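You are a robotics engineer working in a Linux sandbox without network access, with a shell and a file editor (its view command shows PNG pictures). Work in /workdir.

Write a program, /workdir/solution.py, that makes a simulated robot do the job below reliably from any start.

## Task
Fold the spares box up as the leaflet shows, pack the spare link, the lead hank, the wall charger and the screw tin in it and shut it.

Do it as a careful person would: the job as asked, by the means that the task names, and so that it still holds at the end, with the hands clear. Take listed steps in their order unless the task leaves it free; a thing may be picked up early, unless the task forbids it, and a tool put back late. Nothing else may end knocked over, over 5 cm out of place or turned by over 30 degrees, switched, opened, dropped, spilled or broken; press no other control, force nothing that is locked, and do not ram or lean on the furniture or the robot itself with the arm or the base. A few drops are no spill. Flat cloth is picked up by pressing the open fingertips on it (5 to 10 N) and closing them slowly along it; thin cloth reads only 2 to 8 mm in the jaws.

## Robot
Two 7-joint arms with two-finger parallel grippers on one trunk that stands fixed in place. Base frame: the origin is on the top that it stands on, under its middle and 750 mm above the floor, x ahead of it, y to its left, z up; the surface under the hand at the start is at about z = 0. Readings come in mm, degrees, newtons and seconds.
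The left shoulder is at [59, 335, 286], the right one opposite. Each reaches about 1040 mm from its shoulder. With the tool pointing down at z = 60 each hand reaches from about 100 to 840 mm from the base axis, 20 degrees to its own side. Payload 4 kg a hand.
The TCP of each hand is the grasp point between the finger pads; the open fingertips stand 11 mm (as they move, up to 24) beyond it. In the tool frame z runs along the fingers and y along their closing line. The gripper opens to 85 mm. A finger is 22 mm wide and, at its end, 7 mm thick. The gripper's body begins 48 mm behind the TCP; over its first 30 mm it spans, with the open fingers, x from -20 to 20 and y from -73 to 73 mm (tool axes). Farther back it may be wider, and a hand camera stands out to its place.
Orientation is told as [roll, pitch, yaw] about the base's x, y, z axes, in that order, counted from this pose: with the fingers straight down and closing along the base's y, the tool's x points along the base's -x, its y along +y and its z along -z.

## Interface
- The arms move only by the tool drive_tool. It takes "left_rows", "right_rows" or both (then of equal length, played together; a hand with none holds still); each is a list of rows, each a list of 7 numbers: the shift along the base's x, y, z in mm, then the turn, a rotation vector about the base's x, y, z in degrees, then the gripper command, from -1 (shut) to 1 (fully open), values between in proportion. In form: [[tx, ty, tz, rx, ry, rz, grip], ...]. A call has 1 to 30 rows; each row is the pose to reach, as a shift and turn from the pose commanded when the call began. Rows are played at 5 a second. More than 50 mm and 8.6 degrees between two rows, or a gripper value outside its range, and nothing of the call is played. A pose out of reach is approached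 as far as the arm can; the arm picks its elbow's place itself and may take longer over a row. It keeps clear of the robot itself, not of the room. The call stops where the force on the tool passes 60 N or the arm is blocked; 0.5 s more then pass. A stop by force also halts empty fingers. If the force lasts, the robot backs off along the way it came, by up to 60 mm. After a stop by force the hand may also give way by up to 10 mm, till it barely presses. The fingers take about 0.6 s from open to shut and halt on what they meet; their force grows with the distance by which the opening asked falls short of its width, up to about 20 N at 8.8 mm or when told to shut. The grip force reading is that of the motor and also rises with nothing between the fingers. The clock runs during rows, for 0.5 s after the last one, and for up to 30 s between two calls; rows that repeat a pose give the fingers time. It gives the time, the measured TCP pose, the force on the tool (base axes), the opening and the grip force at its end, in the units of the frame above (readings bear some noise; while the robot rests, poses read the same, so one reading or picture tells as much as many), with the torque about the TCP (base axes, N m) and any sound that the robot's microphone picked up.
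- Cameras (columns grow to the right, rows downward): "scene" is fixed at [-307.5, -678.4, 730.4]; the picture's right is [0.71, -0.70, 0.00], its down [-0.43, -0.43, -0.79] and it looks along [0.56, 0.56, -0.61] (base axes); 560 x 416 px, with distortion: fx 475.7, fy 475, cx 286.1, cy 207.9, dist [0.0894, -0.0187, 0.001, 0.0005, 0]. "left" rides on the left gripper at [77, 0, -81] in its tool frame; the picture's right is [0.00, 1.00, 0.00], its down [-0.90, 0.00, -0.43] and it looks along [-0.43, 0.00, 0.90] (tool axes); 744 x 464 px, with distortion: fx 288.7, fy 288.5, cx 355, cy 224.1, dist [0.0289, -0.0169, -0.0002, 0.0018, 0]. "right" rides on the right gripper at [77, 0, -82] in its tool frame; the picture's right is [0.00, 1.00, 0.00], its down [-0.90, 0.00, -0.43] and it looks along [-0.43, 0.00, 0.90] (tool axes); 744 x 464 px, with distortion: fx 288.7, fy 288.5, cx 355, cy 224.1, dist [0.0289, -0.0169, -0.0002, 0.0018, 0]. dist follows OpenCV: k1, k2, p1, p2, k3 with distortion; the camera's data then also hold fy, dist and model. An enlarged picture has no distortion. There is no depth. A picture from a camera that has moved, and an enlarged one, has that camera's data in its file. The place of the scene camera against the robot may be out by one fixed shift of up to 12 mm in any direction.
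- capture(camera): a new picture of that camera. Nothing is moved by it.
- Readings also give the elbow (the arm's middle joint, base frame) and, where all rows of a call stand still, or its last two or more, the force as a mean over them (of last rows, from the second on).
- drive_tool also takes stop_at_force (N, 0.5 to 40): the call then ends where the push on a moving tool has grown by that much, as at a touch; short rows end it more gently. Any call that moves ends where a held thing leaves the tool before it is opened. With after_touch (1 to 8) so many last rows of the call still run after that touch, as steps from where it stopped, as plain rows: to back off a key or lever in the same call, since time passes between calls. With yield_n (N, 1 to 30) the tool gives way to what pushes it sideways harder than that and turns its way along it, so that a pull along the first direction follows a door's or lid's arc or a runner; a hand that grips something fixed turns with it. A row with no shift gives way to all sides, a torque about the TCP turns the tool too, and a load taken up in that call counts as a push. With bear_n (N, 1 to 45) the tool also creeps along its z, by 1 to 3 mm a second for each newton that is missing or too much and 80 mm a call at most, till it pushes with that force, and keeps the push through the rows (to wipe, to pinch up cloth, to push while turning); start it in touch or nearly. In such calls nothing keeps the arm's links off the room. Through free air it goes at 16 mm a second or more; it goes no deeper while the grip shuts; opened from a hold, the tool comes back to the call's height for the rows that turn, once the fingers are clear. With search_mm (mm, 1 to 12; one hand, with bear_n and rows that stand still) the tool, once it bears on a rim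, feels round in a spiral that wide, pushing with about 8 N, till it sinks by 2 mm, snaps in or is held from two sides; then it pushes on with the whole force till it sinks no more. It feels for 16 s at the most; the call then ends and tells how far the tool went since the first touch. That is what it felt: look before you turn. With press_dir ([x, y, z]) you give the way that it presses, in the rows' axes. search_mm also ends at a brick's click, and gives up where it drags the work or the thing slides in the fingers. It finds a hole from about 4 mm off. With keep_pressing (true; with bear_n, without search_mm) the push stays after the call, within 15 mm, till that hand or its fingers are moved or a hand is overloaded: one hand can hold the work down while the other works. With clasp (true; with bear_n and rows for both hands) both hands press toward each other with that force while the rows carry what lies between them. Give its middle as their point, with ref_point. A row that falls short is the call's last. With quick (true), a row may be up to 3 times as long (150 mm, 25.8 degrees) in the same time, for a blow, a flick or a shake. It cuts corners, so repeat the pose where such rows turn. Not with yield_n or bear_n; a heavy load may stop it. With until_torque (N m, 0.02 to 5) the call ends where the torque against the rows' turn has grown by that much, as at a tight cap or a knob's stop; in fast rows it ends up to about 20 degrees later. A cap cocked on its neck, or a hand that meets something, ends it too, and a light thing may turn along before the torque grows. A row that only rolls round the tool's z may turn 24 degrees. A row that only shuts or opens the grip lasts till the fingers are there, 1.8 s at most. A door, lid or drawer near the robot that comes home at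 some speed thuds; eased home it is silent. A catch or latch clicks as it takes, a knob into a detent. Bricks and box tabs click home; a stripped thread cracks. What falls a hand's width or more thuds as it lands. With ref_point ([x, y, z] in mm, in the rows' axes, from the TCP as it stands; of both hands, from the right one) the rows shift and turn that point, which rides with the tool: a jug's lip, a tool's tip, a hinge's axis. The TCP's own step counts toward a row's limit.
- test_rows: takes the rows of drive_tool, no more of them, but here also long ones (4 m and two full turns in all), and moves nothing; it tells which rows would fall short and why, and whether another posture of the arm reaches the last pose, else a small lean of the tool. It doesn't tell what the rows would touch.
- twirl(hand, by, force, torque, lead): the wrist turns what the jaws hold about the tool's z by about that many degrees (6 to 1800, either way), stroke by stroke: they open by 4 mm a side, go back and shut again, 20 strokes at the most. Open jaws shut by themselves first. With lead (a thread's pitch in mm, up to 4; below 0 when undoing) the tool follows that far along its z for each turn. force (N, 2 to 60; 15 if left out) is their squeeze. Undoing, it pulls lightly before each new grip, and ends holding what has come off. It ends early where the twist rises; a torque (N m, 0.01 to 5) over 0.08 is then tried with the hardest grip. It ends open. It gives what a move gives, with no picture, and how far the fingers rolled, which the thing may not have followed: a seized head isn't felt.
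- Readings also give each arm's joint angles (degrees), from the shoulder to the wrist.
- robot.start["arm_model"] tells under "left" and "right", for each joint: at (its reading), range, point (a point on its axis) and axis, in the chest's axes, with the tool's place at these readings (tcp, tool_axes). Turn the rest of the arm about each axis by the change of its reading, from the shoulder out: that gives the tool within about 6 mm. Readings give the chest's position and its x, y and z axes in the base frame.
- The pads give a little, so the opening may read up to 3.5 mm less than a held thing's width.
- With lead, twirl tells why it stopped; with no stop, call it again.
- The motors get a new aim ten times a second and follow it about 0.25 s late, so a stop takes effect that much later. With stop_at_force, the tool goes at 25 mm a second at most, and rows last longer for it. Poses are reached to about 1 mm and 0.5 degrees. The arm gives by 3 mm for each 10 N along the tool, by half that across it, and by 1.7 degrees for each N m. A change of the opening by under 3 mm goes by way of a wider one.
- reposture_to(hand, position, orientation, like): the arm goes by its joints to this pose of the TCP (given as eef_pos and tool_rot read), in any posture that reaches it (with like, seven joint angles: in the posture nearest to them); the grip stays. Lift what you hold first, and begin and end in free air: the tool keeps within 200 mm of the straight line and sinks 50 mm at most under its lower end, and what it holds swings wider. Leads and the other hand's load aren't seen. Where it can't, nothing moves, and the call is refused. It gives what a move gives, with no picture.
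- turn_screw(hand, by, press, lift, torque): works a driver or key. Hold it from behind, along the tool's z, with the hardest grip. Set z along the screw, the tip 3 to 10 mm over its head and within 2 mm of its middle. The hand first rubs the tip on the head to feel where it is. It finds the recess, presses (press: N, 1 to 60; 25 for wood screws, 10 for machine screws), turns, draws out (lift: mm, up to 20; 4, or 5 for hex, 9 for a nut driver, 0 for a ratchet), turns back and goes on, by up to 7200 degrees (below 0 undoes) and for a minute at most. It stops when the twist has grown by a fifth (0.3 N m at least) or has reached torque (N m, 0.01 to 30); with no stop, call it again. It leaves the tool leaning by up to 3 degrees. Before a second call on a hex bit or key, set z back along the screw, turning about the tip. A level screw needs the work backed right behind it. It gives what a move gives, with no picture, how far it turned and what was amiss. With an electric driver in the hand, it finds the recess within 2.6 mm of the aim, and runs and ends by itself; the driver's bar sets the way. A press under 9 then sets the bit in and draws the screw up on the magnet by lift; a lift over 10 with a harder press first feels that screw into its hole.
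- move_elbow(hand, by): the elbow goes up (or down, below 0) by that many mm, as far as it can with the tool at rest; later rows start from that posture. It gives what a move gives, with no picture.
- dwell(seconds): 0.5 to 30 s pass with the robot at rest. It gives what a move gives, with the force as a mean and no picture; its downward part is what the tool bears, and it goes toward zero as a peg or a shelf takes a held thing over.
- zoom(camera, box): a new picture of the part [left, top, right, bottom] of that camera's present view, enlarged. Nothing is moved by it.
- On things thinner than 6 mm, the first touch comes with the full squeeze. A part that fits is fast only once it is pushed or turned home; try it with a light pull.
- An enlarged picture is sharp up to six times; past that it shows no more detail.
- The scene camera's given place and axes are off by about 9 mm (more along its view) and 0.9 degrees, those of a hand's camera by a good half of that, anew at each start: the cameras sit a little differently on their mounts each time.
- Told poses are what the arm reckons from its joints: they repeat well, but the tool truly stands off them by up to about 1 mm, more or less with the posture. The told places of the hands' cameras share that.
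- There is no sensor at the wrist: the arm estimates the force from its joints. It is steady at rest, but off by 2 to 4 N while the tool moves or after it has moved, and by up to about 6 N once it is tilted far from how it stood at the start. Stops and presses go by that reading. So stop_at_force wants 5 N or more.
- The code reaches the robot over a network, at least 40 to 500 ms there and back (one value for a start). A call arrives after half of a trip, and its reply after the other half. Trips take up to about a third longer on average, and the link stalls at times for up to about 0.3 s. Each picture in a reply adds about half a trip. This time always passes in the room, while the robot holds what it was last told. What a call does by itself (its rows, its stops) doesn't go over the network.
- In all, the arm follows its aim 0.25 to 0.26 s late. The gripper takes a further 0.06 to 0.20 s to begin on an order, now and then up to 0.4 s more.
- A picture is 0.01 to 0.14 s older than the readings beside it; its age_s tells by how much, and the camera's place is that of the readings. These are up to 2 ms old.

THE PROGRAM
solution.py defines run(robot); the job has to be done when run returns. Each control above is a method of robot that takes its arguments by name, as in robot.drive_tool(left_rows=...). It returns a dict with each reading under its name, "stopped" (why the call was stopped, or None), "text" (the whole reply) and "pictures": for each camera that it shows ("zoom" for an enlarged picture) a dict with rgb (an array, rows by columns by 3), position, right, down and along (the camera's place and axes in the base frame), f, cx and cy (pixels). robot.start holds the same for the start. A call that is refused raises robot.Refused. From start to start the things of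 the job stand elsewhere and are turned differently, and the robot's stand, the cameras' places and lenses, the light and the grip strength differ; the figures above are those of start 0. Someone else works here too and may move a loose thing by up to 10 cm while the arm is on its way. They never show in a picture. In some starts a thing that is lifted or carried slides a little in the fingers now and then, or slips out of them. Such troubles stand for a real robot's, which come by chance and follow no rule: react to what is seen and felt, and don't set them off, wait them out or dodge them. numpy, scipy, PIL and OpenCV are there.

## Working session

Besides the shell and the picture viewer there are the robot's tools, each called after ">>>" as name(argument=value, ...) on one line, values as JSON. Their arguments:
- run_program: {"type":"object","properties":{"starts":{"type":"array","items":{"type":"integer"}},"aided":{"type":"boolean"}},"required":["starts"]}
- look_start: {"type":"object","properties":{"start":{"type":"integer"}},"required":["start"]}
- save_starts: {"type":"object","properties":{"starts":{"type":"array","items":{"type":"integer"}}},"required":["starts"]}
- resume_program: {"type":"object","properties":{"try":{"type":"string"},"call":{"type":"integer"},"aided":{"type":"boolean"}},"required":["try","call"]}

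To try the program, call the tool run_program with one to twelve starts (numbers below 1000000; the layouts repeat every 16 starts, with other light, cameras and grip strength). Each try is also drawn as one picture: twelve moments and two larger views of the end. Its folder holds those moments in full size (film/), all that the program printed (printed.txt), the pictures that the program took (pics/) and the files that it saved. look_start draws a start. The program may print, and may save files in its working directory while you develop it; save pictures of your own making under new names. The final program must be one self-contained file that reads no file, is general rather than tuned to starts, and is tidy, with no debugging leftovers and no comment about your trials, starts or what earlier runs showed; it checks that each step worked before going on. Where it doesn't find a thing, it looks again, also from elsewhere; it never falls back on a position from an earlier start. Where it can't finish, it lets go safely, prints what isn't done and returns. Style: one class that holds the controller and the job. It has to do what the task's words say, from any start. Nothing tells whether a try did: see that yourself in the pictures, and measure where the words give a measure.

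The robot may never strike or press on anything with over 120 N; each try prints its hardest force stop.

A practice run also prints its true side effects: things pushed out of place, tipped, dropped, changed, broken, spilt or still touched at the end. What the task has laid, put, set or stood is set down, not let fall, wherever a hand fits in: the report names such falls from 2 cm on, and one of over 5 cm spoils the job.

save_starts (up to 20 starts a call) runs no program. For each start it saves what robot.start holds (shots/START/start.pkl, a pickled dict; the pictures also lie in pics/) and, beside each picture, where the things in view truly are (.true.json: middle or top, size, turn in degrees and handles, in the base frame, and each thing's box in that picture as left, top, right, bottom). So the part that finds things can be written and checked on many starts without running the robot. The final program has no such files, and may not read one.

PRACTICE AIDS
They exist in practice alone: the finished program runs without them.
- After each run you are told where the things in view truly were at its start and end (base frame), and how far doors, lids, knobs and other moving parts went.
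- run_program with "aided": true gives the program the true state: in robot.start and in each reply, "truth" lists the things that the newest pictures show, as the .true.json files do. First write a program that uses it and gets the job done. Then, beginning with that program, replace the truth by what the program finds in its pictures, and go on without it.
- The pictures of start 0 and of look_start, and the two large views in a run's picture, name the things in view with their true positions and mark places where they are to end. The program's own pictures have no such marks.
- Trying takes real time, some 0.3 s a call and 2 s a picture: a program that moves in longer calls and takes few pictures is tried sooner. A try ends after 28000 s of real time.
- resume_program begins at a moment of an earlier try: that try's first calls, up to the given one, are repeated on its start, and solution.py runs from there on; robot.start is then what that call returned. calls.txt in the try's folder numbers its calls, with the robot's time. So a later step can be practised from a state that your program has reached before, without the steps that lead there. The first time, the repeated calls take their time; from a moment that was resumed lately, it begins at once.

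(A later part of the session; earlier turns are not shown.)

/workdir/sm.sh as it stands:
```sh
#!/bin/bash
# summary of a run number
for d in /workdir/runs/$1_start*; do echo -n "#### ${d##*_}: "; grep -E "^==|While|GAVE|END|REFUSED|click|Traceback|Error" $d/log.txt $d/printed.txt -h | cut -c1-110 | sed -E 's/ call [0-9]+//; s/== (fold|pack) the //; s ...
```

>>> run_program(starts=[71,72,1032,1079,1022,1091,1049,1005], aided=true)

```text
start 71: the program ran to its end; ended at 1147 s after 517 calls; force stops 0; side effects: none; picture: runs/088_start71/film.png
truly, at the start (base frame, mm): spares box middle [188.0, 3.0, 2.0], turned -80.0 degrees; spare link middle [84.0, 210.0, 8.0], turned -21.0 degrees; spares box inside top [189.0, 3.0, 3.0], turned -80.0 degrees; lead hank middle [200.0, 197.0, 11.0], turned -1.0 degrees; wall charger middle [36.0, -210.0, 11.0], turned -76.0 degrees; spares box lid flap middle [427.0, 43.0, 2.0], turned to 0.0 degrees (shut 90.0, open 0.0); spares box left lid wing middle [337.0, 135.0, 2.0], turned to 0.0 degrees (shut 90.0, open 0.0); spares box lid middle [352.0, 30.0, 2.0], turned to -0.0 degrees (shut 90.0, open 0.0); spares box left back ear middle [252.0, 130.0, 2.0], turned to 0.0 degrees (shut 90.0, open 0.0); box leaflet middle [358.0, -408.0, 133.0], turned -90.0 degrees; spares box back wall middle [272.0, 17.0, 2.0], turned to -0.0 degrees (shut 90.0, open 0.0); spares box right lid wing middle [372.0, -74.0, 2.0], turned to 0.0 degrees (shut 90.0, open 0.0); spares box right back ear middle [291.0, -97.0, 2.0], turned to 0.0 degrees (shut 90.0, open 0.0); spares box left side middle [169.0, 117.0, 2.0], turned to 0.0 degrees (shut 90.0, open 0.0); spares box right side middle [207.0, -111.0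, 2.0], turned to 0.0 degrees (shut 90.0, open 0.0); spares box left front ear middle [83.0, 102.0, 2.0], turned to 0.0 degrees (shut 90.0, open 0.0)
truly, at the end (base frame, mm): spares box middle [199.0, 37.0, 2.0], turned -89.0 degrees; spares box inside top [201.0, 37.0, 3.0], turned -89.0 degrees; spares box left lid wing middle [201.0, 130.0, 25.0], turned to 86.8 degrees (shut 90.0, open 0.0); spares box left side middle [198.0, 134.0, 21.0], turned to 88.9 degrees (shut 90.0, open 0.0); spares box lid middle [204.0, 37.0, 39.0], turned to 90.0 degrees (shut 90.0, open 0.0); spares box right lid wing middle [202.0, -55.0, 25.0], turned to 86.8 degrees (shut 90.0, open 0.0); spares box right side middle [200.0, -60.0, 21.0], turned to 89.0 degrees (shut 90.0, open 0.0); spares box wall top middle [136.0, 37.0, 40.0], turned to 88.5 degrees (shut 90.0, open 0.0); spares box right back ear middle [263.0, -37.0, 21.0], turned to 90.1 degrees (shut 90.0, open 0.0); spares box back wall middle [266.0, 38.0, 21.0], turned to 90.7 degrees (shut 90.0, open 0.0); spares box lid flap middle [143.0, 37.0, 23.0], turned to 90.4 degrees (shut 90.0, open 0.0); spares box inner wall middle [140.0, 37.0, 21.0], turned to 90.5 degrees (shut 90.0, open 0.0); spares box right front ear middle [136.0, -37.0, 21.0], turned to 89.5 degrees (shut 90.0, open 0.0); spares box front wall middle [132.0, 37.0, 21.0], turned to 89.2 degrees (shut 90.0, open 0.0); box leaflet middle [358.0, -408.0, 133.0], turned -90.0 degrees
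truly, parts that move: spares box lid flap turns from 90 (shut) to 0 (open) degrees: 0 at the start, 0 to 172 on the way, 90.4 at the end; spares box left lid wing turns from 90 (shut) to 0 (open) degrees: 0 at the start, -0.1 to 97.1 on the way, 86.8 at the end; spares box lid turns from 90 (shut) to 0 (open) degrees: -0 at the start, -0.3 to 90 on the way, 90 at the end; spares box left back ear turns from 90 (shut) to 0 (open) degrees: 0 at the start, -74.3 to 172 on the way, 90 at the end; spares box back wall turns from 90 (shut) to 0 (open) degrees: -0 at the start, -0.6 to 90.7 on the way, 90.7 at the end; spares box right lid wing turns from 90 (shut) to 0 (open) degrees: 0 at the start, 0 to 92.7 on the way, 86.8 at the end; spares box right back ear turns from 90 (shut) to 0 (open) degrees: 0 at the start, -71.5 to 172 on the way, 90.1 at the end; spares box left side turns from 90 (shut) to 0 (open) degrees: 0 at the start, 0 to 160.3 on the way, 88.9 at the end

start 72: the program ran to its end; ended at 1196 s after 523 calls; force stops 0; side effects: none; picture: runs/088_start72/film.png
truly, at the start (base frame, mm): spares box middle [165.0, -33.0, 2.0], turned -81.0 degrees; spare link middle [16.0, 169.0, 8.0], turned 32.0 degrees; lead hank middle [164.0, 216.0, 11.0], turned -6.0 degrees; wall charger middle [7.0, -178.0, 11.0], turned -107.0 degrees; screw tin middle [167.0, -264.0, 9.0], turned -126.0 degrees; box leaflet middle [346.0, -382.0, 133.0], turned -80.0 degrees; spares box lid flap middle [404.0, 6.0, 2.0], turned to 0.0 degrees (shut 90.0, open 0.0); spares box lid middle [329.0, -6.0, 2.0], turned to -0.0 degrees (shut 90.0, open 0.0); spares box left lid wing middle [314.0, 99.0, 2.0], turned to 0.0 degrees (shut 90.0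, open 0.0); spares box right lid wing middle [349.0, -110.0, 2.0], turned to 0.0 degrees (shut 90.0, open 0.0); spares box back wall middle [250.0, -19.0, 2.0], turned to -0.0 degrees (shut 90.0, open 0.0); spares box left back ear middle [230.0, 95.0, 2.0], turned to 0.0 degrees (shut 90.0, open 0.0); spares box right back ear middle [267.0, -133.0, 2.0], turned to 0.0 degrees (shut 90.0, open 0.0); spares box right side middle [184.0, -147.0, 2.0], turned to 0.0 degrees (shut 90.0, open 0.0); spares box left side middle [146.0, 81.0, 2.0], turned to 0.0 degrees (shut 90.0, open 0.0); spares box left front ear middle [61.0, 67.0, 2.0], turned to 0.0 degrees (shut 90.0, open 0.0)
truly, at the end (base frame, mm): spares box middle [200.0, 35.0, 2.0], turned -89.0 degrees; spares box inside top [201.0, 36.0, 3.0], turned -89.0 degrees; spares box left lid wing middle [201.0, 128.0, 25.0], turned to 86.9 degrees (shut 90.0, open 0.0); spares box left side middle [198.0, 132.0, 21.0], turned to 89.3 degrees (shut 90.0, open 0.0); spares box lid middle [204.0, 36.0, 39.0], turned to 90.2 degrees (shut 90.0, open 0.0); spares box right lid wing middle [203.0, -57.0, 25.0], turned to 86.9 degrees (shut 90.0, open 0.0); spares box right side middle [201.0, -61.0, 21.0], turned to 89.4 degrees (shut 90.0, open 0.0); spares box wall top middle [136.0, 35.0, 40.0], turned to 91.2 degrees (shut 90.0, open 0.0); box leaflet middle [346.0, -382.0, 133.0], turned -80.0 degrees; spares box right back ear middle [264.0, -39.0, 21.0], turned to 90.1 degrees (shut 90.0, open 0.0); spares box back wall middle [266.0, 36.0, 21.0], turned to 90.7 degrees (shut 90.0, open 0.0); spares box lid flap middle [143.0, 35.0, 23.0], turned to 90.6 degrees (shut 90.0, open 0.0); spares box right front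 ear middle [137.0, -39.0, 21.0], turned to 89.5 degrees (shut 90.0, open 0.0); spares box inner wall middle [140.0, 35.0, 21.0], turned to 87.7 degrees (shut 90.0, open 0.0); spares box front wall middle [133.0, 35.0, 21.0], turned to 89.2 degrees (shut 90.0, open 0.0)
truly, parts that move: spares box lid flap turns from 90 (shut) to 0 (open) degrees: 0 at the start, -0.2 to 172 on the way, 90.6 at the end; spares box lid turns from 90 (shut) to 0 (open) degrees: -0 at the start, -0.2 to 90.2 on the way, 90.2 at the end; spares box left lid wing turns from 90 (shut) to 0 (open) degrees: 0 at the start, -0.1 to 94.8 on the way, 86.9 at the end; spares box right lid wing turns from 90 (shut) to 0 (open) degrees: 0 at the start, 0 to 94.4 on the way, 86.9 at the end; spares box back wall turns from 90 (shut) to 0 (open) degrees: -0 at the start, -0.7 to 90.7 on the way, 90.7 at the end; spares box left back ear turns from 90 (shut) to 0 (open) degrees: 0 at the start, -78.2 to 172 on the way, 90.1 at the end; spares box right back ear turns from 90 (shut) to 0 (open) degrees: 0 at the start, -73.5 to 172 on the way, 90.1 at the end; spares box right side turns from 90 (shut) to 0 (open) degrees: 0 at the start, 0 to 160.1 on the way, 89.4 at the end

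start 1032: the program ran to its end; ended at 1193 s after 533 calls; force stops 0; side effects: none; picture: runs/088_start1032/film.png
truly, at the start (base frame, mm): spares box middle [165.0, -33.0, 2.0], turned -81.0 degrees; spare link middle [16.0, 169.0, 8.0], turned 32.0 degrees; spares box inside top [167.0, -33.0, 3.0], turned -81.0 degrees; lead hank middle [164.0, 216.0, 11.0], turned -6.0 degrees; wall charger middle [7.0, -178.0, 11.0], turned -107.0 degrees; screw tin middle [166.0, -264.0, 9.0], turned -126.0 degrees; box leaflet middle [346.0, -382.0, 133.0], turned -80.0 degrees; spares box right back ear middle [267.0, -133.0, 2.0], turned to 0.0 degrees (shut 90.0, open 0.0); spares box right lid wing middle [349.0, -110.0, 2.0], turned to 0.0 degrees (shut 90.0, open 0.0); spares box right side middle [184.0, -147.0, 2.0], turned to 0.0 degrees (shut 90.0, open 0.0); spares box back wall middle [250.0, -19.0, 2.0], turned to -0.0 degrees (shut 90.0, open 0.0); spares box lid middle [329.0, -6.0, 2.0], turned to -0.0 degrees (shut 90.0, open 0.0); spares box lid flap middle [404.0, 6.0, 2.0], turned to 0.0 degrees (shut 90.0, open 0.0); spares box right front ear middle [98.0, -161.0, 2.0], turned to 0.0 degrees (shut 90.0, open 0.0); spares box left lid wing middle [314.0, 99.0, 2.0], turned to 0.0 degrees (shut 90.0, open 0.0); spares box front wall middle [80.0, -47.0, 2.0], turned to -0.0 degrees (shut 90.0, open 0.0)
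truly, at the end (base frame, mm): spares box middle [202.0, 35.0, 2.0], turned -88.0 degrees; spares box inside top [204.0, 36.0, 3.0], turned -88.0 degrees; spares box left lid wing middle [201.0, 128.0, 25.0], turned to 86.8 degrees (shut 90.0, open 0.0); spares box left side middle [199.0, 132.0, 21.0], turned to 88.9 degrees (shut 90.0, open 0.0); spares box lid middle [207.0, 36.0, 39.0], turned to 89.9 degrees (shut 90.0, open 0.0); spares box right lid wing middle [207.0, -57.0, 25.0], turned to 86.8 degrees (shut 90.0, open 0.0); spares box right side middle [205.0, -61.0, 21.0], turned to 89.0 degrees (shut 90.0, open 0.0); spares box wall top middle [139.0, 34.0, 40.0], turned to 88.4 degrees (shut 90.0, open 0.0); box leaflet middle [346.0, -382.0, 133.0], turned -80.0 degrees; spares box back wall middle [269.0, 37.0, 21.0], turned to 90.7 degrees (shut 90.0, open 0.0); spares box right back ear middle [268.0, -38.0, 21.0], turned to 90.1 degrees (shut 90.0, open 0.0); spares box lid flap middle [146.0, 34.0, 23.0], turned to 90.4 degrees (shut 90.0, open 0.0); spares box right front ear middle [141.0, -40.0, 21.0], turned to 89.5 degrees (shut 90.0, open 0.0); spares box inner wall middle [142.0, 34.0, 21.0], turned to 90.5 degrees (shut 90.0, open 0.0); spares box front wall middle [135.0, 33.0, 21.0], turned to 89.2 degrees (shut 90.0, open 0.0)
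truly, parts that move: spares box right back ear turns from 90 (shut) to 0 (open) degrees: 0 at the start, -57.3 to 172 on the way, 90.1 at the end; spares box right lid wing turns from 90 (shut) to 0 (open) degrees: 0 at the start, 0 to 99.5 on the way, 86.8 at the end; spares box right side turns from 90 (shut) to 0 (open) degrees: 0 at the start, 0 to 155.5 on the way, 89 at the end; spares box back wall turns from 90 (shut) to 0 (open) degrees: -0 at the start, -0.4 to 90.7 on the way, 90.7 at the end; spares box lid turns from 90 (shut) to 0 (open) degrees: -0 at the start, -0.2 to 89.9 on the way, 89.9 at the end; spares box lid flap turns from 90 (shut) to 0 (open) degrees: 0 at the start, 0 to 172 on the way, 90.4 at the end; spares box right front ear turns from 90 (shut) to 0 (open) degrees: 0 at the start, -57.4 to 159.6 on the way, 89.5 at the end; spares box left lid wing turns from 90 (shut) to 0 (open) degrees: 0 at the start, 0 to 99.6 on the way, 86.8 at the end

start 1079: the program ran to its end; ended at 1261 s after 530 calls; force stops 0; side effects: none; picture: runs/088_start1079/film.png
truly, at the start (base frame, mm): spares box middle [188.0, 3.0, 2.0], turned -80.0 degrees; spare link middle [84.0, 210.0, 8.0], turned -21.0 degrees; spares box inside top [189.0, 3.0, 3.0], turned -80.0 degrees; lead hank middle [200.0, 197.0, 11.0], turned -1.0 degrees; screw tin middle [106.0, -252.0, 9.0], turned -118.0 degrees; box leaflet middle [358.0, -408.0, 133.0], turned -90.0 degrees; spares box left lid wing middle [337.0, 135.0, 2.0], turned to 0.0 degrees (shut 90.0, open 0.0); spares box lid flap middle [427.0, 43.0, 2.0], turned to 0.0 degrees (shut 90.0, open 0.0); spares box lid middle [352.0, 30.0, 2.0], turned to -0.0 degrees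 (shut 90.0, open 0.0); spares box left back ear middle [252.0, 130.0, 2.0], turned to 0.0 degrees (shut 90.0, open 0.0); spares box right lid wing middle [372.0, -74.0, 2.0], turned to 0.0 degrees (shut 90.0, open 0.0); spares box right back ear middle [291.0, -97.0, 2.0], turned to 0.0 degrees (shut 90.0, open 0.0); spares box back wall middle [272.0, 17.0, 2.0], turned to -0.0 degrees (shut 90.0, open 0.0); spares box right side middle [207.0, -111.0, 2.0], turned to 0.0 degrees (shut 90.0, open 0.0); spares box left side middle [169.0, 117.0, 2.0], turned to 0.0 degrees (shut 90.0, open 0.0); spares box right front ear middle [122.0, -126.0, 2.0], turned to 0.0 degrees (shut 90.0, open 0.0)
truly, at the end (base frame, mm): spares box middle [197.0, 35.0, 2.0], turned -90.0 degrees; spares box inside top [199.0, 35.0, 3.0], turned -90.0 degrees; spares box left lid wing middle [199.0, 128.0, 25.0], turned to 86.9 degrees (shut 90.0, open 0.0); spares box left side middle [197.0, 132.0, 21.0], turned to 89.2 degrees (shut 90.0, open 0.0); spares box lid middle [202.0, 35.0, 39.0], turned to 89.9 degrees (shut 90.0, open 0.0); spares box right lid wing middle [200.0, -58.0, 25.0], turned to 86.8 degrees (shut 90.0, open 0.0); spares box right side middle [197.0, -62.0, 21.0], turned to 89.1 degrees (shut 90.0, open 0.0); spares box wall top middle [134.0, 35.0, 40.0], turned to 90.2 degrees (shut 90.0, open 0.0); spares box right back ear middle [261.0, -40.0, 21.0], turned to 90.1 degrees (shut 90.0, open 0.0); spares box back wall middle [263.0, 35.0, 21.0], turned to 90.7 degrees (shut 90.0, open 0.0); spares box lid flap middle [141.0, 35.0, 23.0], turned to 90.4 degrees (shut 90.0, open 0.0); spares box right front ear middle [134.0, -38.0, 21.0], turned to 89.5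 degrees (shut 90.0, open 0.0); spares box inner wall middle [137.0, 35.0, 21.0], turned to 88.7 degrees (shut 90.0, open 0.0); spares box front wall middle [130.0, 35.0, 21.0], turned to 89.2 degrees (shut 90.0, open 0.0); box leaflet middle [358.0, -408.0, 133.0], turned -90.0 degrees
truly, parts that move: spares box left lid wing turns from 90 (shut) to 0 (open) degrees: 0 at the start, 0 to 100 on the way, 86.9 at the end; spares box lid flap turns from 90 (shut) to 0 (open) degrees: 0 at the start, 0 to 172 on the way, 90.4 at the end; spares box lid turns from 90 (shut) to 0 (open) degrees: -0 at the start, -0.2 to 89.9 on the way, 89.9 at the end; spares box left back ear turns from 90 (shut) to 0 (open) degrees: 0 at the start, -77.6 to 172 on the way, 90.1 at the end; spares box right lid wing turns from 90 (shut) to 0 (open) degrees: 0 at the start, 0 to 90.6 on the way, 86.8 at the end; spares box right back ear turns from 90 (shut) to 0 (open) degrees: 0 at the start, -77.6 to 172 on the way, 90.1 at the end; spares box back wall turns from 90 (shut) to 0 (open) degrees: -0 at the start, -0.3 to 90.7 on the way, 90.7 at the end; spares box right side turns from 90 (shut) to 0 (open) degrees: 0 at the start, 0 to 160.5 on the way, 89.1 at the end

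start 1022: the program ran to its end; ended at 1688 s after 618 calls; force stops 1, the hardest at 60 N; side effects: none; picture: runs/088_start1022/film.png
truly, at the start (base frame, mm): spares box middle [186.0, -5.0, 2.0], turned 84.0 degrees; spare link middle [175.0, -209.0, 8.0], turned -147.0 degrees; spares box inside top [185.0, -4.0, 3.0], turned 84.0 degrees; lead hank middle [20.0, -185.0, 11.0], turned -179.0 degrees; wall charger middle [170.0, 177.0, 11.0], turned 86.0 degrees; screw tin middle [118.0, 194.0, 9.0], turned 92.0 degrees; spares box right front ear middle [285.0, 101.0, 2.0], turned to 0.0 degrees (shut 90.0, open 0.0); spares box left front ear middle [260.0, -129.0, 2.0], turned to 0.0 degrees (shut 90.0, open 0.0); spares box inner wall middle [316.0, -19.0, 2.0], turned to 0.0 degrees (shut 90.0, open 0.0); spares box wall top middle [294.0, -16.0, 2.0], turned to -0.0 degrees (shut 90.0, open 0.0); spares box front wall middle [272.0, -14.0, 2.0], turned to -0.0 degrees (shut 90.0, open 0.0); spares box right side middle [199.0, 110.0, 2.0], turned to 0.0 degrees (shut 90.0, open 0.0); spares box left side middle [174.0, -120.0, 2.0], turned to 0.0 degrees (shut 90.0, open 0.0)
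truly, at the end (base frame, mm): spares box middle [208.0, 37.0, 2.0], turned -89.0 degrees; spares box inside top [210.0, 37.0, 3.0], turned -89.0 degrees; spares box left lid wing middle [209.0, 130.0, 25.0], turned to 86.8 degrees (shut 90.0, open 0.0); spares box left side middle [206.0, 134.0, 21.0], turned to 89.0 degrees (shut 90.0, open 0.0); spares box lid middle [213.0, 37.0, 39.0], turned to 90.1 degrees (shut 90.0, open 0.0); spares box right lid wing middle [212.0, -56.0, 25.0], turned to 86.8 degrees (shut 90.0, open 0.0); spares box wall top middle [145.0, 36.0, 40.0], turned to 90.0 degrees (shut 90.0, open 0.0); spares box right side middle [210.0, -60.0, 21.0], turned to 89.0 degrees (shut 90.0, open 0.0); spares box lid flap middle [152.0, 36.0, 23.0], turned to 91.2 degrees (shut 90.0, open 0.0); spares box back wall middle [275.0, 38.0, 21.0], turned to 90.7 degrees (shut 90.0, open 0.0); spares box right front ear middle [146.0, -38.0, 21.0], turned to 89.5 degrees (shut 90.0, open 0.0); spares box inner wall middle [149.0, 36.0, 21.0], turned to 89.0 degrees (shut 90.0, open 0.0); spares box right back ear middle [273.0, -37.0, 21.0], turned to 90.1 degrees (shut 90.0, open 0.0); spares box front wall middle [141.0, 36.0, 21.0], turned to 89.2 degrees (shut 90.0, open 0.0); box leaflet middle [-123.0, 339.0, 133.0], turned 89.0 degrees
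truly, parts that move: spares box right front ear turns from 90 (shut) to 0 (open) degrees: 0 at the start, -77.8 to 161.7 on the way, 89.5 at the end; spares box left front ear turns from 90 (shut) to 0 (open) degrees: 0 at the start, -77.4 to 165.1 on the way, 89.5 at the end; spares box inner wall turns from 90 (shut) to 0 (open) degrees: 0 at the start, 0 to 150 on the way, 89 at the end; spares box wall top turns from 90 (shut) to 0 (open) degrees: -0 at the start, -0 to 92.6 on the way, 90 at the end; spares box front wall turns from 90 (shut) to 0 (open) degrees: -0 at the start, -0.2 to 90.7 on the way, 89.2 at the end; spares box right side turns from 90 (shut) to 0 (open) degrees: 0 at the start, 0 to 160.6 on the way, 89 at the end; spares box left side turns from 90 (shut) to 0 (open) degrees: 0 at the start, 0 to 160.5 on the way, 89 at the end; spares box right back ear turns from 90 (shut) to 0 (open) degrees: 0 at the start, -77.8 to 172 on the way, 90.1 at the end

start 1091: the program ran to its end; ended at 1501 s after 529 calls; force stops 0; side effects: none; picture: runs/088_start1091/film.png
truly, at the start (base frame, mm): spares box middle [166.0, -21.0, 2.0], turned 86.0 degrees; spare link middle [236.0, -241.0, 8.0], turned 164.0 degrees; spares box inside top [165.0, -21.0, 3.0], turned 86.0 degrees; lead hank middle [43.0, -215.0, 11.0], turned 146.0 degrees; wall charger middle [152.0, 163.0, 11.0], turned 111.0 degrees; screw tin middle [73.0, 227.0, 9.0], turned 84.0 degrees; spares box right front ear middle [262.0, 87.0, 2.0], turned to 0.0 degrees (shut 90.0, open 0.0); spares box inner wall middle [296.0, -31.0, 2.0], turned to 0.0 degrees (shut 90.0, open 0.0); spares box wall top middle [274.0, -30.0, 2.0], turned to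 -0.0 degrees (shut 90.0, open 0.0); spares box front wall middle [252.0, -28.0, 2.0], turned to -0.0 degrees (shut 90.0, open 0.0); spares box right side middle [175.0, 94.0, 2.0], turned to 0.0 degrees (shut 90.0, open 0.0); spares box left front ear middle [244.0, -143.0, 2.0], turned to 0.0 degrees (shut 90.0, open 0.0)
truly, at the end (base frame, mm): spares box middle [211.0, 36.0, 2.0], turned -89.0 degrees; spares box inside top [213.0, 36.0, 3.0], turned -89.0 degrees; spares box left lid wing middle [212.0, 129.0, 25.0], turned to 86.8 degrees (shut 90.0, open 0.0); spares box left side middle [209.0, 133.0, 21.0], turned to 88.9 degrees (shut 90.0, open 0.0); spares box lid middle [216.0, 37.0, 39.0], turned to 90.1 degrees (shut 90.0, open 0.0); spares box right lid wing middle [215.0, -56.0, 25.0], turned to 86.9 degrees (shut 90.0, open 0.0); spares box wall top middle [148.0, 35.0, 40.0], turned to 88.9 degrees (shut 90.0, open 0.0); spares box right side middle [213.0, -60.0, 21.0], turned to 89.2 degrees (shut 90.0, open 0.0); spares box lid flap middle [155.0, 35.0, 23.0], turned to 90.9 degrees (shut 90.0, open 0.0); spares box right front ear middle [149.0, -38.0, 21.0], turned to 89.5 degrees (shut 90.0, open 0.0); spares box inner wall middle [152.0, 35.0, 21.0], turned to 90.0 degrees (shut 90.0, open 0.0); spares box back wall middle [278.0, 38.0, 21.0], turned to 90.7 degrees (shut 90.0, open 0.0); spares box right back ear middle [276.0, -37.0, 21.0], turned to 90.4 degrees (shut 90.0, open 0.0); spares box front wall middle [144.0, 35.0, 21.0], turned to 89.2 degrees (shut 90.0, open 0.0); box leaflet middle [-109.0, 368.0, 133.0], turned 98.0 degrees
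truly, parts that move: spares box right front ear turns from 90 (shut) to 0 (open) degrees: 0 at the start, -73.9 to 159.3 on the way, 89.5 at the end; spares box inner wall turns from 90 (shut) to 0 (open) degrees: 0 at the start, 0 to 154.8 on the way, 90 at the end; spares box wall top turns from 90 (shut) to 0 (open) degrees: -0 at the start, -0 to 91.4 on the way, 88.9 at the end; spares box front wall turns from 90 (shut) to 0 (open) degrees: -0 at the start, -0.3 to 90.8 on the way, 89.2 at the end; spares box right side turns from 90 (shut) to 0 (open) degrees: 0 at the start, 0 to 160.2 on the way, 89.2 at the end; spares box left front ear turns from 90 (shut) to 0 (open) degrees: 0 at the start, -72 to 159.1 on the way, 89.5 at the end; spares box right back ear turns from 90 (shut) to 0 (open) degrees: 0 at the start, -73.9 to 172 on the way, 90.4 at the end; spares box right lid wing turns from 90 (shut) to 0 (open) degrees: 0 at the start, 0 to 96.2 on the way, 86.9 at the end

start 1049: the program ran to its end; ended at 1428 s after 536 calls; force stops 0; side effects: none; picture: runs/088_start1049/film.png
truly, at the start (base frame, mm): spares box middle [200.0, -16.0, 2.0], turned -96.0 degrees; spare link middle [132.0, 222.0, 8.0], turned 3.0 degrees; spares box inside top [201.0, -16.0, 3.0], turned -96.0 degrees; lead hank middle [270.0, 171.0, 11.0], turned -3.0 degrees; wall charger middle [55.0, -198.0, 11.0], turned -120.0 degrees; screw tin middle [130.0, -263.0, 9.0], turned -68.0 degrees; spares box left lid wing middle [379.0, 72.0, 2.0], turned to 0.0 degrees (shut 90.0, open 0.0); spares box left back ear middle [296.0, 90.0, 2.0], turned to 0.0 degrees (shut 90.0, open 0.0); spares box lid flap middle [441.0, -41.0, 2.0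], turned to 0.0 degrees (shut 90.0, open 0.0); spares box lid middle [365.0, -33.0, 2.0], turned to -0.0 degrees (shut 90.0, open 0.0); box leaflet middle [368.0, -372.0, 133.0], turned -87.0 degrees; spares box back wall middle [285.0, -25.0, 2.0], turned to -0.0 degrees (shut 90.0, open 0.0); spares box left side middle [212.0, 99.0, 2.0], turned to 0.0 degrees (shut 90.0, open 0.0); spares box right lid wing middle [357.0, -139.0, 2.0], turned to 0.0 degrees (shut 90.0, open 0.0); spares box right back ear middle [272.0, -140.0, 2.0], turned to 0.0 degrees (shut 90.0, open 0.0); spares box left front ear middle [125.0, 108.0, 2.0], turned to 0.0 degrees (shut 90.0, open 0.0)
truly, at the end (base frame, mm): spares box middle [200.0, 38.0, 2.0], turned -89.0 degrees; spares box inside top [202.0, 38.0, 3.0], turned -89.0 degrees; spares box left lid wing middle [201.0, 130.0, 25.0], turned to 86.8 degrees (shut 90.0, open 0.0); spares box left side middle [199.0, 135.0, 21.0], turned to 88.9 degrees (shut 90.0, open 0.0); spares box lid middle [205.0, 38.0, 39.0], turned to 89.9 degrees (shut 90.0, open 0.0); spares box right lid wing middle [204.0, -55.0, 25.0], turned to 86.9 degrees (shut 90.0, open 0.0); spares box right side middle [202.0, -59.0, 21.0], turned to 89.4 degrees (shut 90.0, open 0.0); spares box wall top middle [137.0, 37.0, 40.0], turned to 87.3 degrees (shut 90.0, open 0.0); box leaflet middle [368.0, -372.0, 133.0], turned -87.0 degrees; spares box back wall middle [267.0, 39.0, 21.0], turned to 90.7 degrees (shut 90.0, open 0.0); spares box lid flap middle [144.0, 37.0, 23.0], turned to 91.5 degrees (shut 90.0, open 0.0); spares box right back ear middle [265.0, -36.0, 21.0], turned to 90.6 degrees (shut 90.0, open 0.0); spares box inner wall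 middle [141.0, 37.0, 21.0], turned to 91.6 degrees (shut 90.0, open 0.0); spares box right front ear middle [138.0, -37.0, 21.0], turned to 89.5 degrees (shut 90.0, open 0.0); spares box front wall middle [134.0, 37.0, 21.0], turned to 89.2 degrees (shut 90.0, open 0.0)
truly, parts that move: spares box left lid wing turns from 90 (shut) to 0 (open) degrees: 0 at the start, -0.1 to 96.7 on the way, 86.8 at the end; spares box left back ear turns from 90 (shut) to 0 (open) degrees: 0 at the start, -78.2 to 172 on the way, 90.6 at the end; spares box lid flap turns from 90 (shut) to 0 (open) degrees: 0 at the start, -0.2 to 172 on the way, 91.5 at the end; spares box lid turns from 90 (shut) to 0 (open) degrees: -0 at the start, -0.3 to 89.9 on the way, 89.9 at the end; spares box back wall turns from 90 (shut) to 0 (open) degrees: -0 at the start, -0.7 to 90.7 on the way, 90.7 at the end; spares box left side turns from 90 (shut) to 0 (open) degrees: 0 at the start, 0 to 160.7 on the way, 88.9 at the end; spares box right lid wing turns from 90 (shut) to 0 (open) degrees: 0 at the start, 0 to 95.1 on the way, 86.9 at the end; spares box right back ear turns from 90 (shut) to 0 (open) degrees: 0 at the start, -78.5 to 172 on the way, 90.6 at the end

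start 1005: the program ran to its end; ended at 1228 s after 540 calls; force stops 0; side effects: none; picture: runs/088_start1005/film.png
truly, at the start (base frame, mm): spares box middle [190.0, -43.0, 2.0], turned -70.0 degrees; spare link middle [65.0, 154.0, 8.0], turned 12.0 degrees; spares box inside top [192.0, -43.0, 3.0], turned -70.0 degrees; lead hank middle [247.0, 180.0, 11.0], turned 1.0 degrees; wall charger middle [-1.0, -185.0, 11.0], turned -109.0 degrees; screw tin middle [169.0, -275.0, 9.0], turned -112.0 degrees; spares box lid flap middle [418.0, 39.0, 2.0], turned to 0.0 degrees (shut 90.0, open 0.0); spares box lid middle [347.0, 13.0, 2.0], turned to -0.0 degrees (shut 90.0, open 0.0); spares box left lid wing middle [313.0, 114.0, 2.0], turned to 0.0 degrees (shut 90.0, open 0.0); spares box back wall middle [271.0, -14.0, 2.0], turned to -0.0 degrees (shut 90.0, open 0.0); spares box right lid wing middle [385.0, -86.0, 2.0], turned to 0.0 degrees (shut 90.0, open 0.0); spares box left back ear middle [231.0, 94.0, 2.0], turned to 0.0 degrees (shut 90.0, open 0.0); box leaflet middle [318.0, -416.0, 133.0], turned -92.0 degrees; spares box right back ear middle [310.0, -123.0, 2.0], turned to 0.0 degrees (shut 90.0, open 0.0); spares box left side middle [151.0, 65.0, 2.0], turned to 0.0 degrees (shut 90.0, open 0.0); spares box right side middle [230.0, -152.0, 2.0], turned to 0.0 degrees (shut 90.0, open 0.0)
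truly, at the end (base frame, mm): spares box middle [199.0, 35.0, 2.0], turned -89.0 degrees; spares box inside top [201.0, 35.0, 3.0], turned -89.0 degrees; spares box left lid wing middle [201.0, 128.0, 25.0], turned to 86.8 degrees (shut 90.0, open 0.0); spares box left side middle [198.0, 132.0, 21.0], turned to 89.1 degrees (shut 90.0, open 0.0); spares box lid middle [204.0, 35.0, 39.0], turned to 89.8 degrees (shut 90.0, open 0.0); spares box right lid wing middle [202.0, -58.0, 25.0], turned to 86.8 degrees (shut 90.0, open 0.0); spares box right side middle [200.0, -62.0, 21.0], turned to 89.2 degrees (shut 90.0, open 0.0); spares box wall top middle [136.0, 35.0, 40.0], turned to 91.2 degrees (shut 90.0, open 0.0); spares box right back ear middle [263.0, -39.0, 21.0], turned to 90.1 degrees (shut 90.0, open 0.0); box leaflet middle [318.0, -416.0, 133.0], turned -92.0 degrees; spares box lid flap middle [143.0, 35.0, 24.0], turned to 90.5 degrees (shut 90.0, open 0.0); spares box back wall middle [266.0, 36.0, 21.0], turned to 90.6 degrees (shut 90.0, open 0.0); spares box right front ear middle [137.0, -39.0, 21.0], turned to 89.5 degrees (shut 90.0, open 0.0); spares box inner wall middle [140.0, 35.0, 21.0], turned to 87.7 degrees (shut 90.0, open 0.0); spares box front wall middle [132.0, 35.0, 21.0], turned to 89.2 degrees (shut 90.0, open 0.0)
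truly, parts that move: spares box lid flap turns from 90 (shut) to 0 (open) degrees: 0 at the start, 0 to 172 on the way, 90.5 at the end; spares box lid turns from 90 (shut) to 0 (open) degrees: -0 at the start, -0.3 to 89.8 on the way, 89.8 at the end; spares box left lid wing turns from 90 (shut) to 0 (open) degrees: 0 at the start, 0 to 96 on the way, 86.8 at the end; spares box back wall turns from 90 (shut) to 0 (open) degrees: -0 at the start, -0.3 to 90.7 on the way, 90.6 at the end; spares box right lid wing turns from 90 (shut) to 0 (open) degrees: 0 at the start, 0 to 93.6 on the way, 86.8 at the end; spares box left back ear turns from 90 (shut) to 0 (open) degrees: 0 at the start, -71.6 to 172 on the way, 90.1 at the end; spares box right back ear turns from 90 (shut) to 0 (open) degrees: 0 at the start, -71.1 to 172 on the way, 90.1 at the end; spares box left side turns from 90 (shut) to 0 (open) degrees: 0 at the start, -0.1 to 159.8 on the way, 89.1 at the end
```

```bash
cd /workdir; ./sm.sh 088 | cut -c1-220 | head -120; ls src; wc -l src/*.py
```

```text
#### start1005: ......inner wall|front wall|CLICK|..lid flap|spare link|lead hank|wall charger|screw tin|2 back wall|== shut the lid|END calls 540 1228.0 cpu 110 |

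#### start1022: ......inner wall|front wall|!stopped in row 4 (left hand): the force on the tool passed its limit at 6|CLICK|..lid flap|spare link|lead hank|wall charger|screw tin|2 back wall|== shut the lid|END calls 61

#### start1032: ......inner wall|front wall|CLICK|..lid flap|spare link|lead hank|wall charger|screw tin|2 back wall|== shut the lid|END calls 533 1193.2 cpu 98 |

#### start1049: ......inner wall|front wall|CLICK|..lid flap|spare link|lead hank|wall charger|screw tin|2 back wall|== shut the lid|END calls 536 1426.9 cpu 102 |

#### start1079: ......inner wall|front wall|CLICK|..lid flap|spare link|lead hank|wall charger|screw tin|2 back wall|== shut the lid|END calls 530 1261.3 cpu 99 |

#### start1091: ......inner wall|front wall|CLICK|..lid flap|spare link|lead hank|wall charger|screw tin|2 back wall|== shut the lid|END calls 529 1500.0 cpu 101 |

#### start71: ......inner wall|front wall|CLICK|..lid flap|spare link|lead hank|wall charger|screw tin|2 back wall|== shut the lid|END calls 517 1146.5 cpu 97 |

#### start72: ......inner wall|front wall|CLICK|..lid flap|spare link|lead hank|wall charger|screw tin|2 back wall|== shut the lid|END calls 523 1195.9 cpu 96 |

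a_head.py
b_model.py
b_see.py
c_ctl.py
d_ops.py
e_things.py
f_look.py
g_job.py
t1.py
t10.py
t10b.py
t10c.py
t2.py
t3.py
t4.py
t5.py
t6.py
t7.py
t8.py
t9.py
z_dev.py
   292 src/a_head.py
    88 src/b_model.py
   279 src/b_see.py
   400 src/c_ctl.py
   237 src/d_ops.py
   143 src/e_things.py
   105 src/f_look.py
   128 src/g_job.py
     2 src/t1.py
    40 src/t10.py
    15 src/t10b.py
     7 src/t10c.py
    11 src/t2.py
     7 src/t3.py
     4 src/t4.py
    26 src/t5.py
     8 src/t6.py
    14 src/t7.py
    16 src/t8.py
    10 src/t9.py
    99 src/z_dev.py
  1931 total
```

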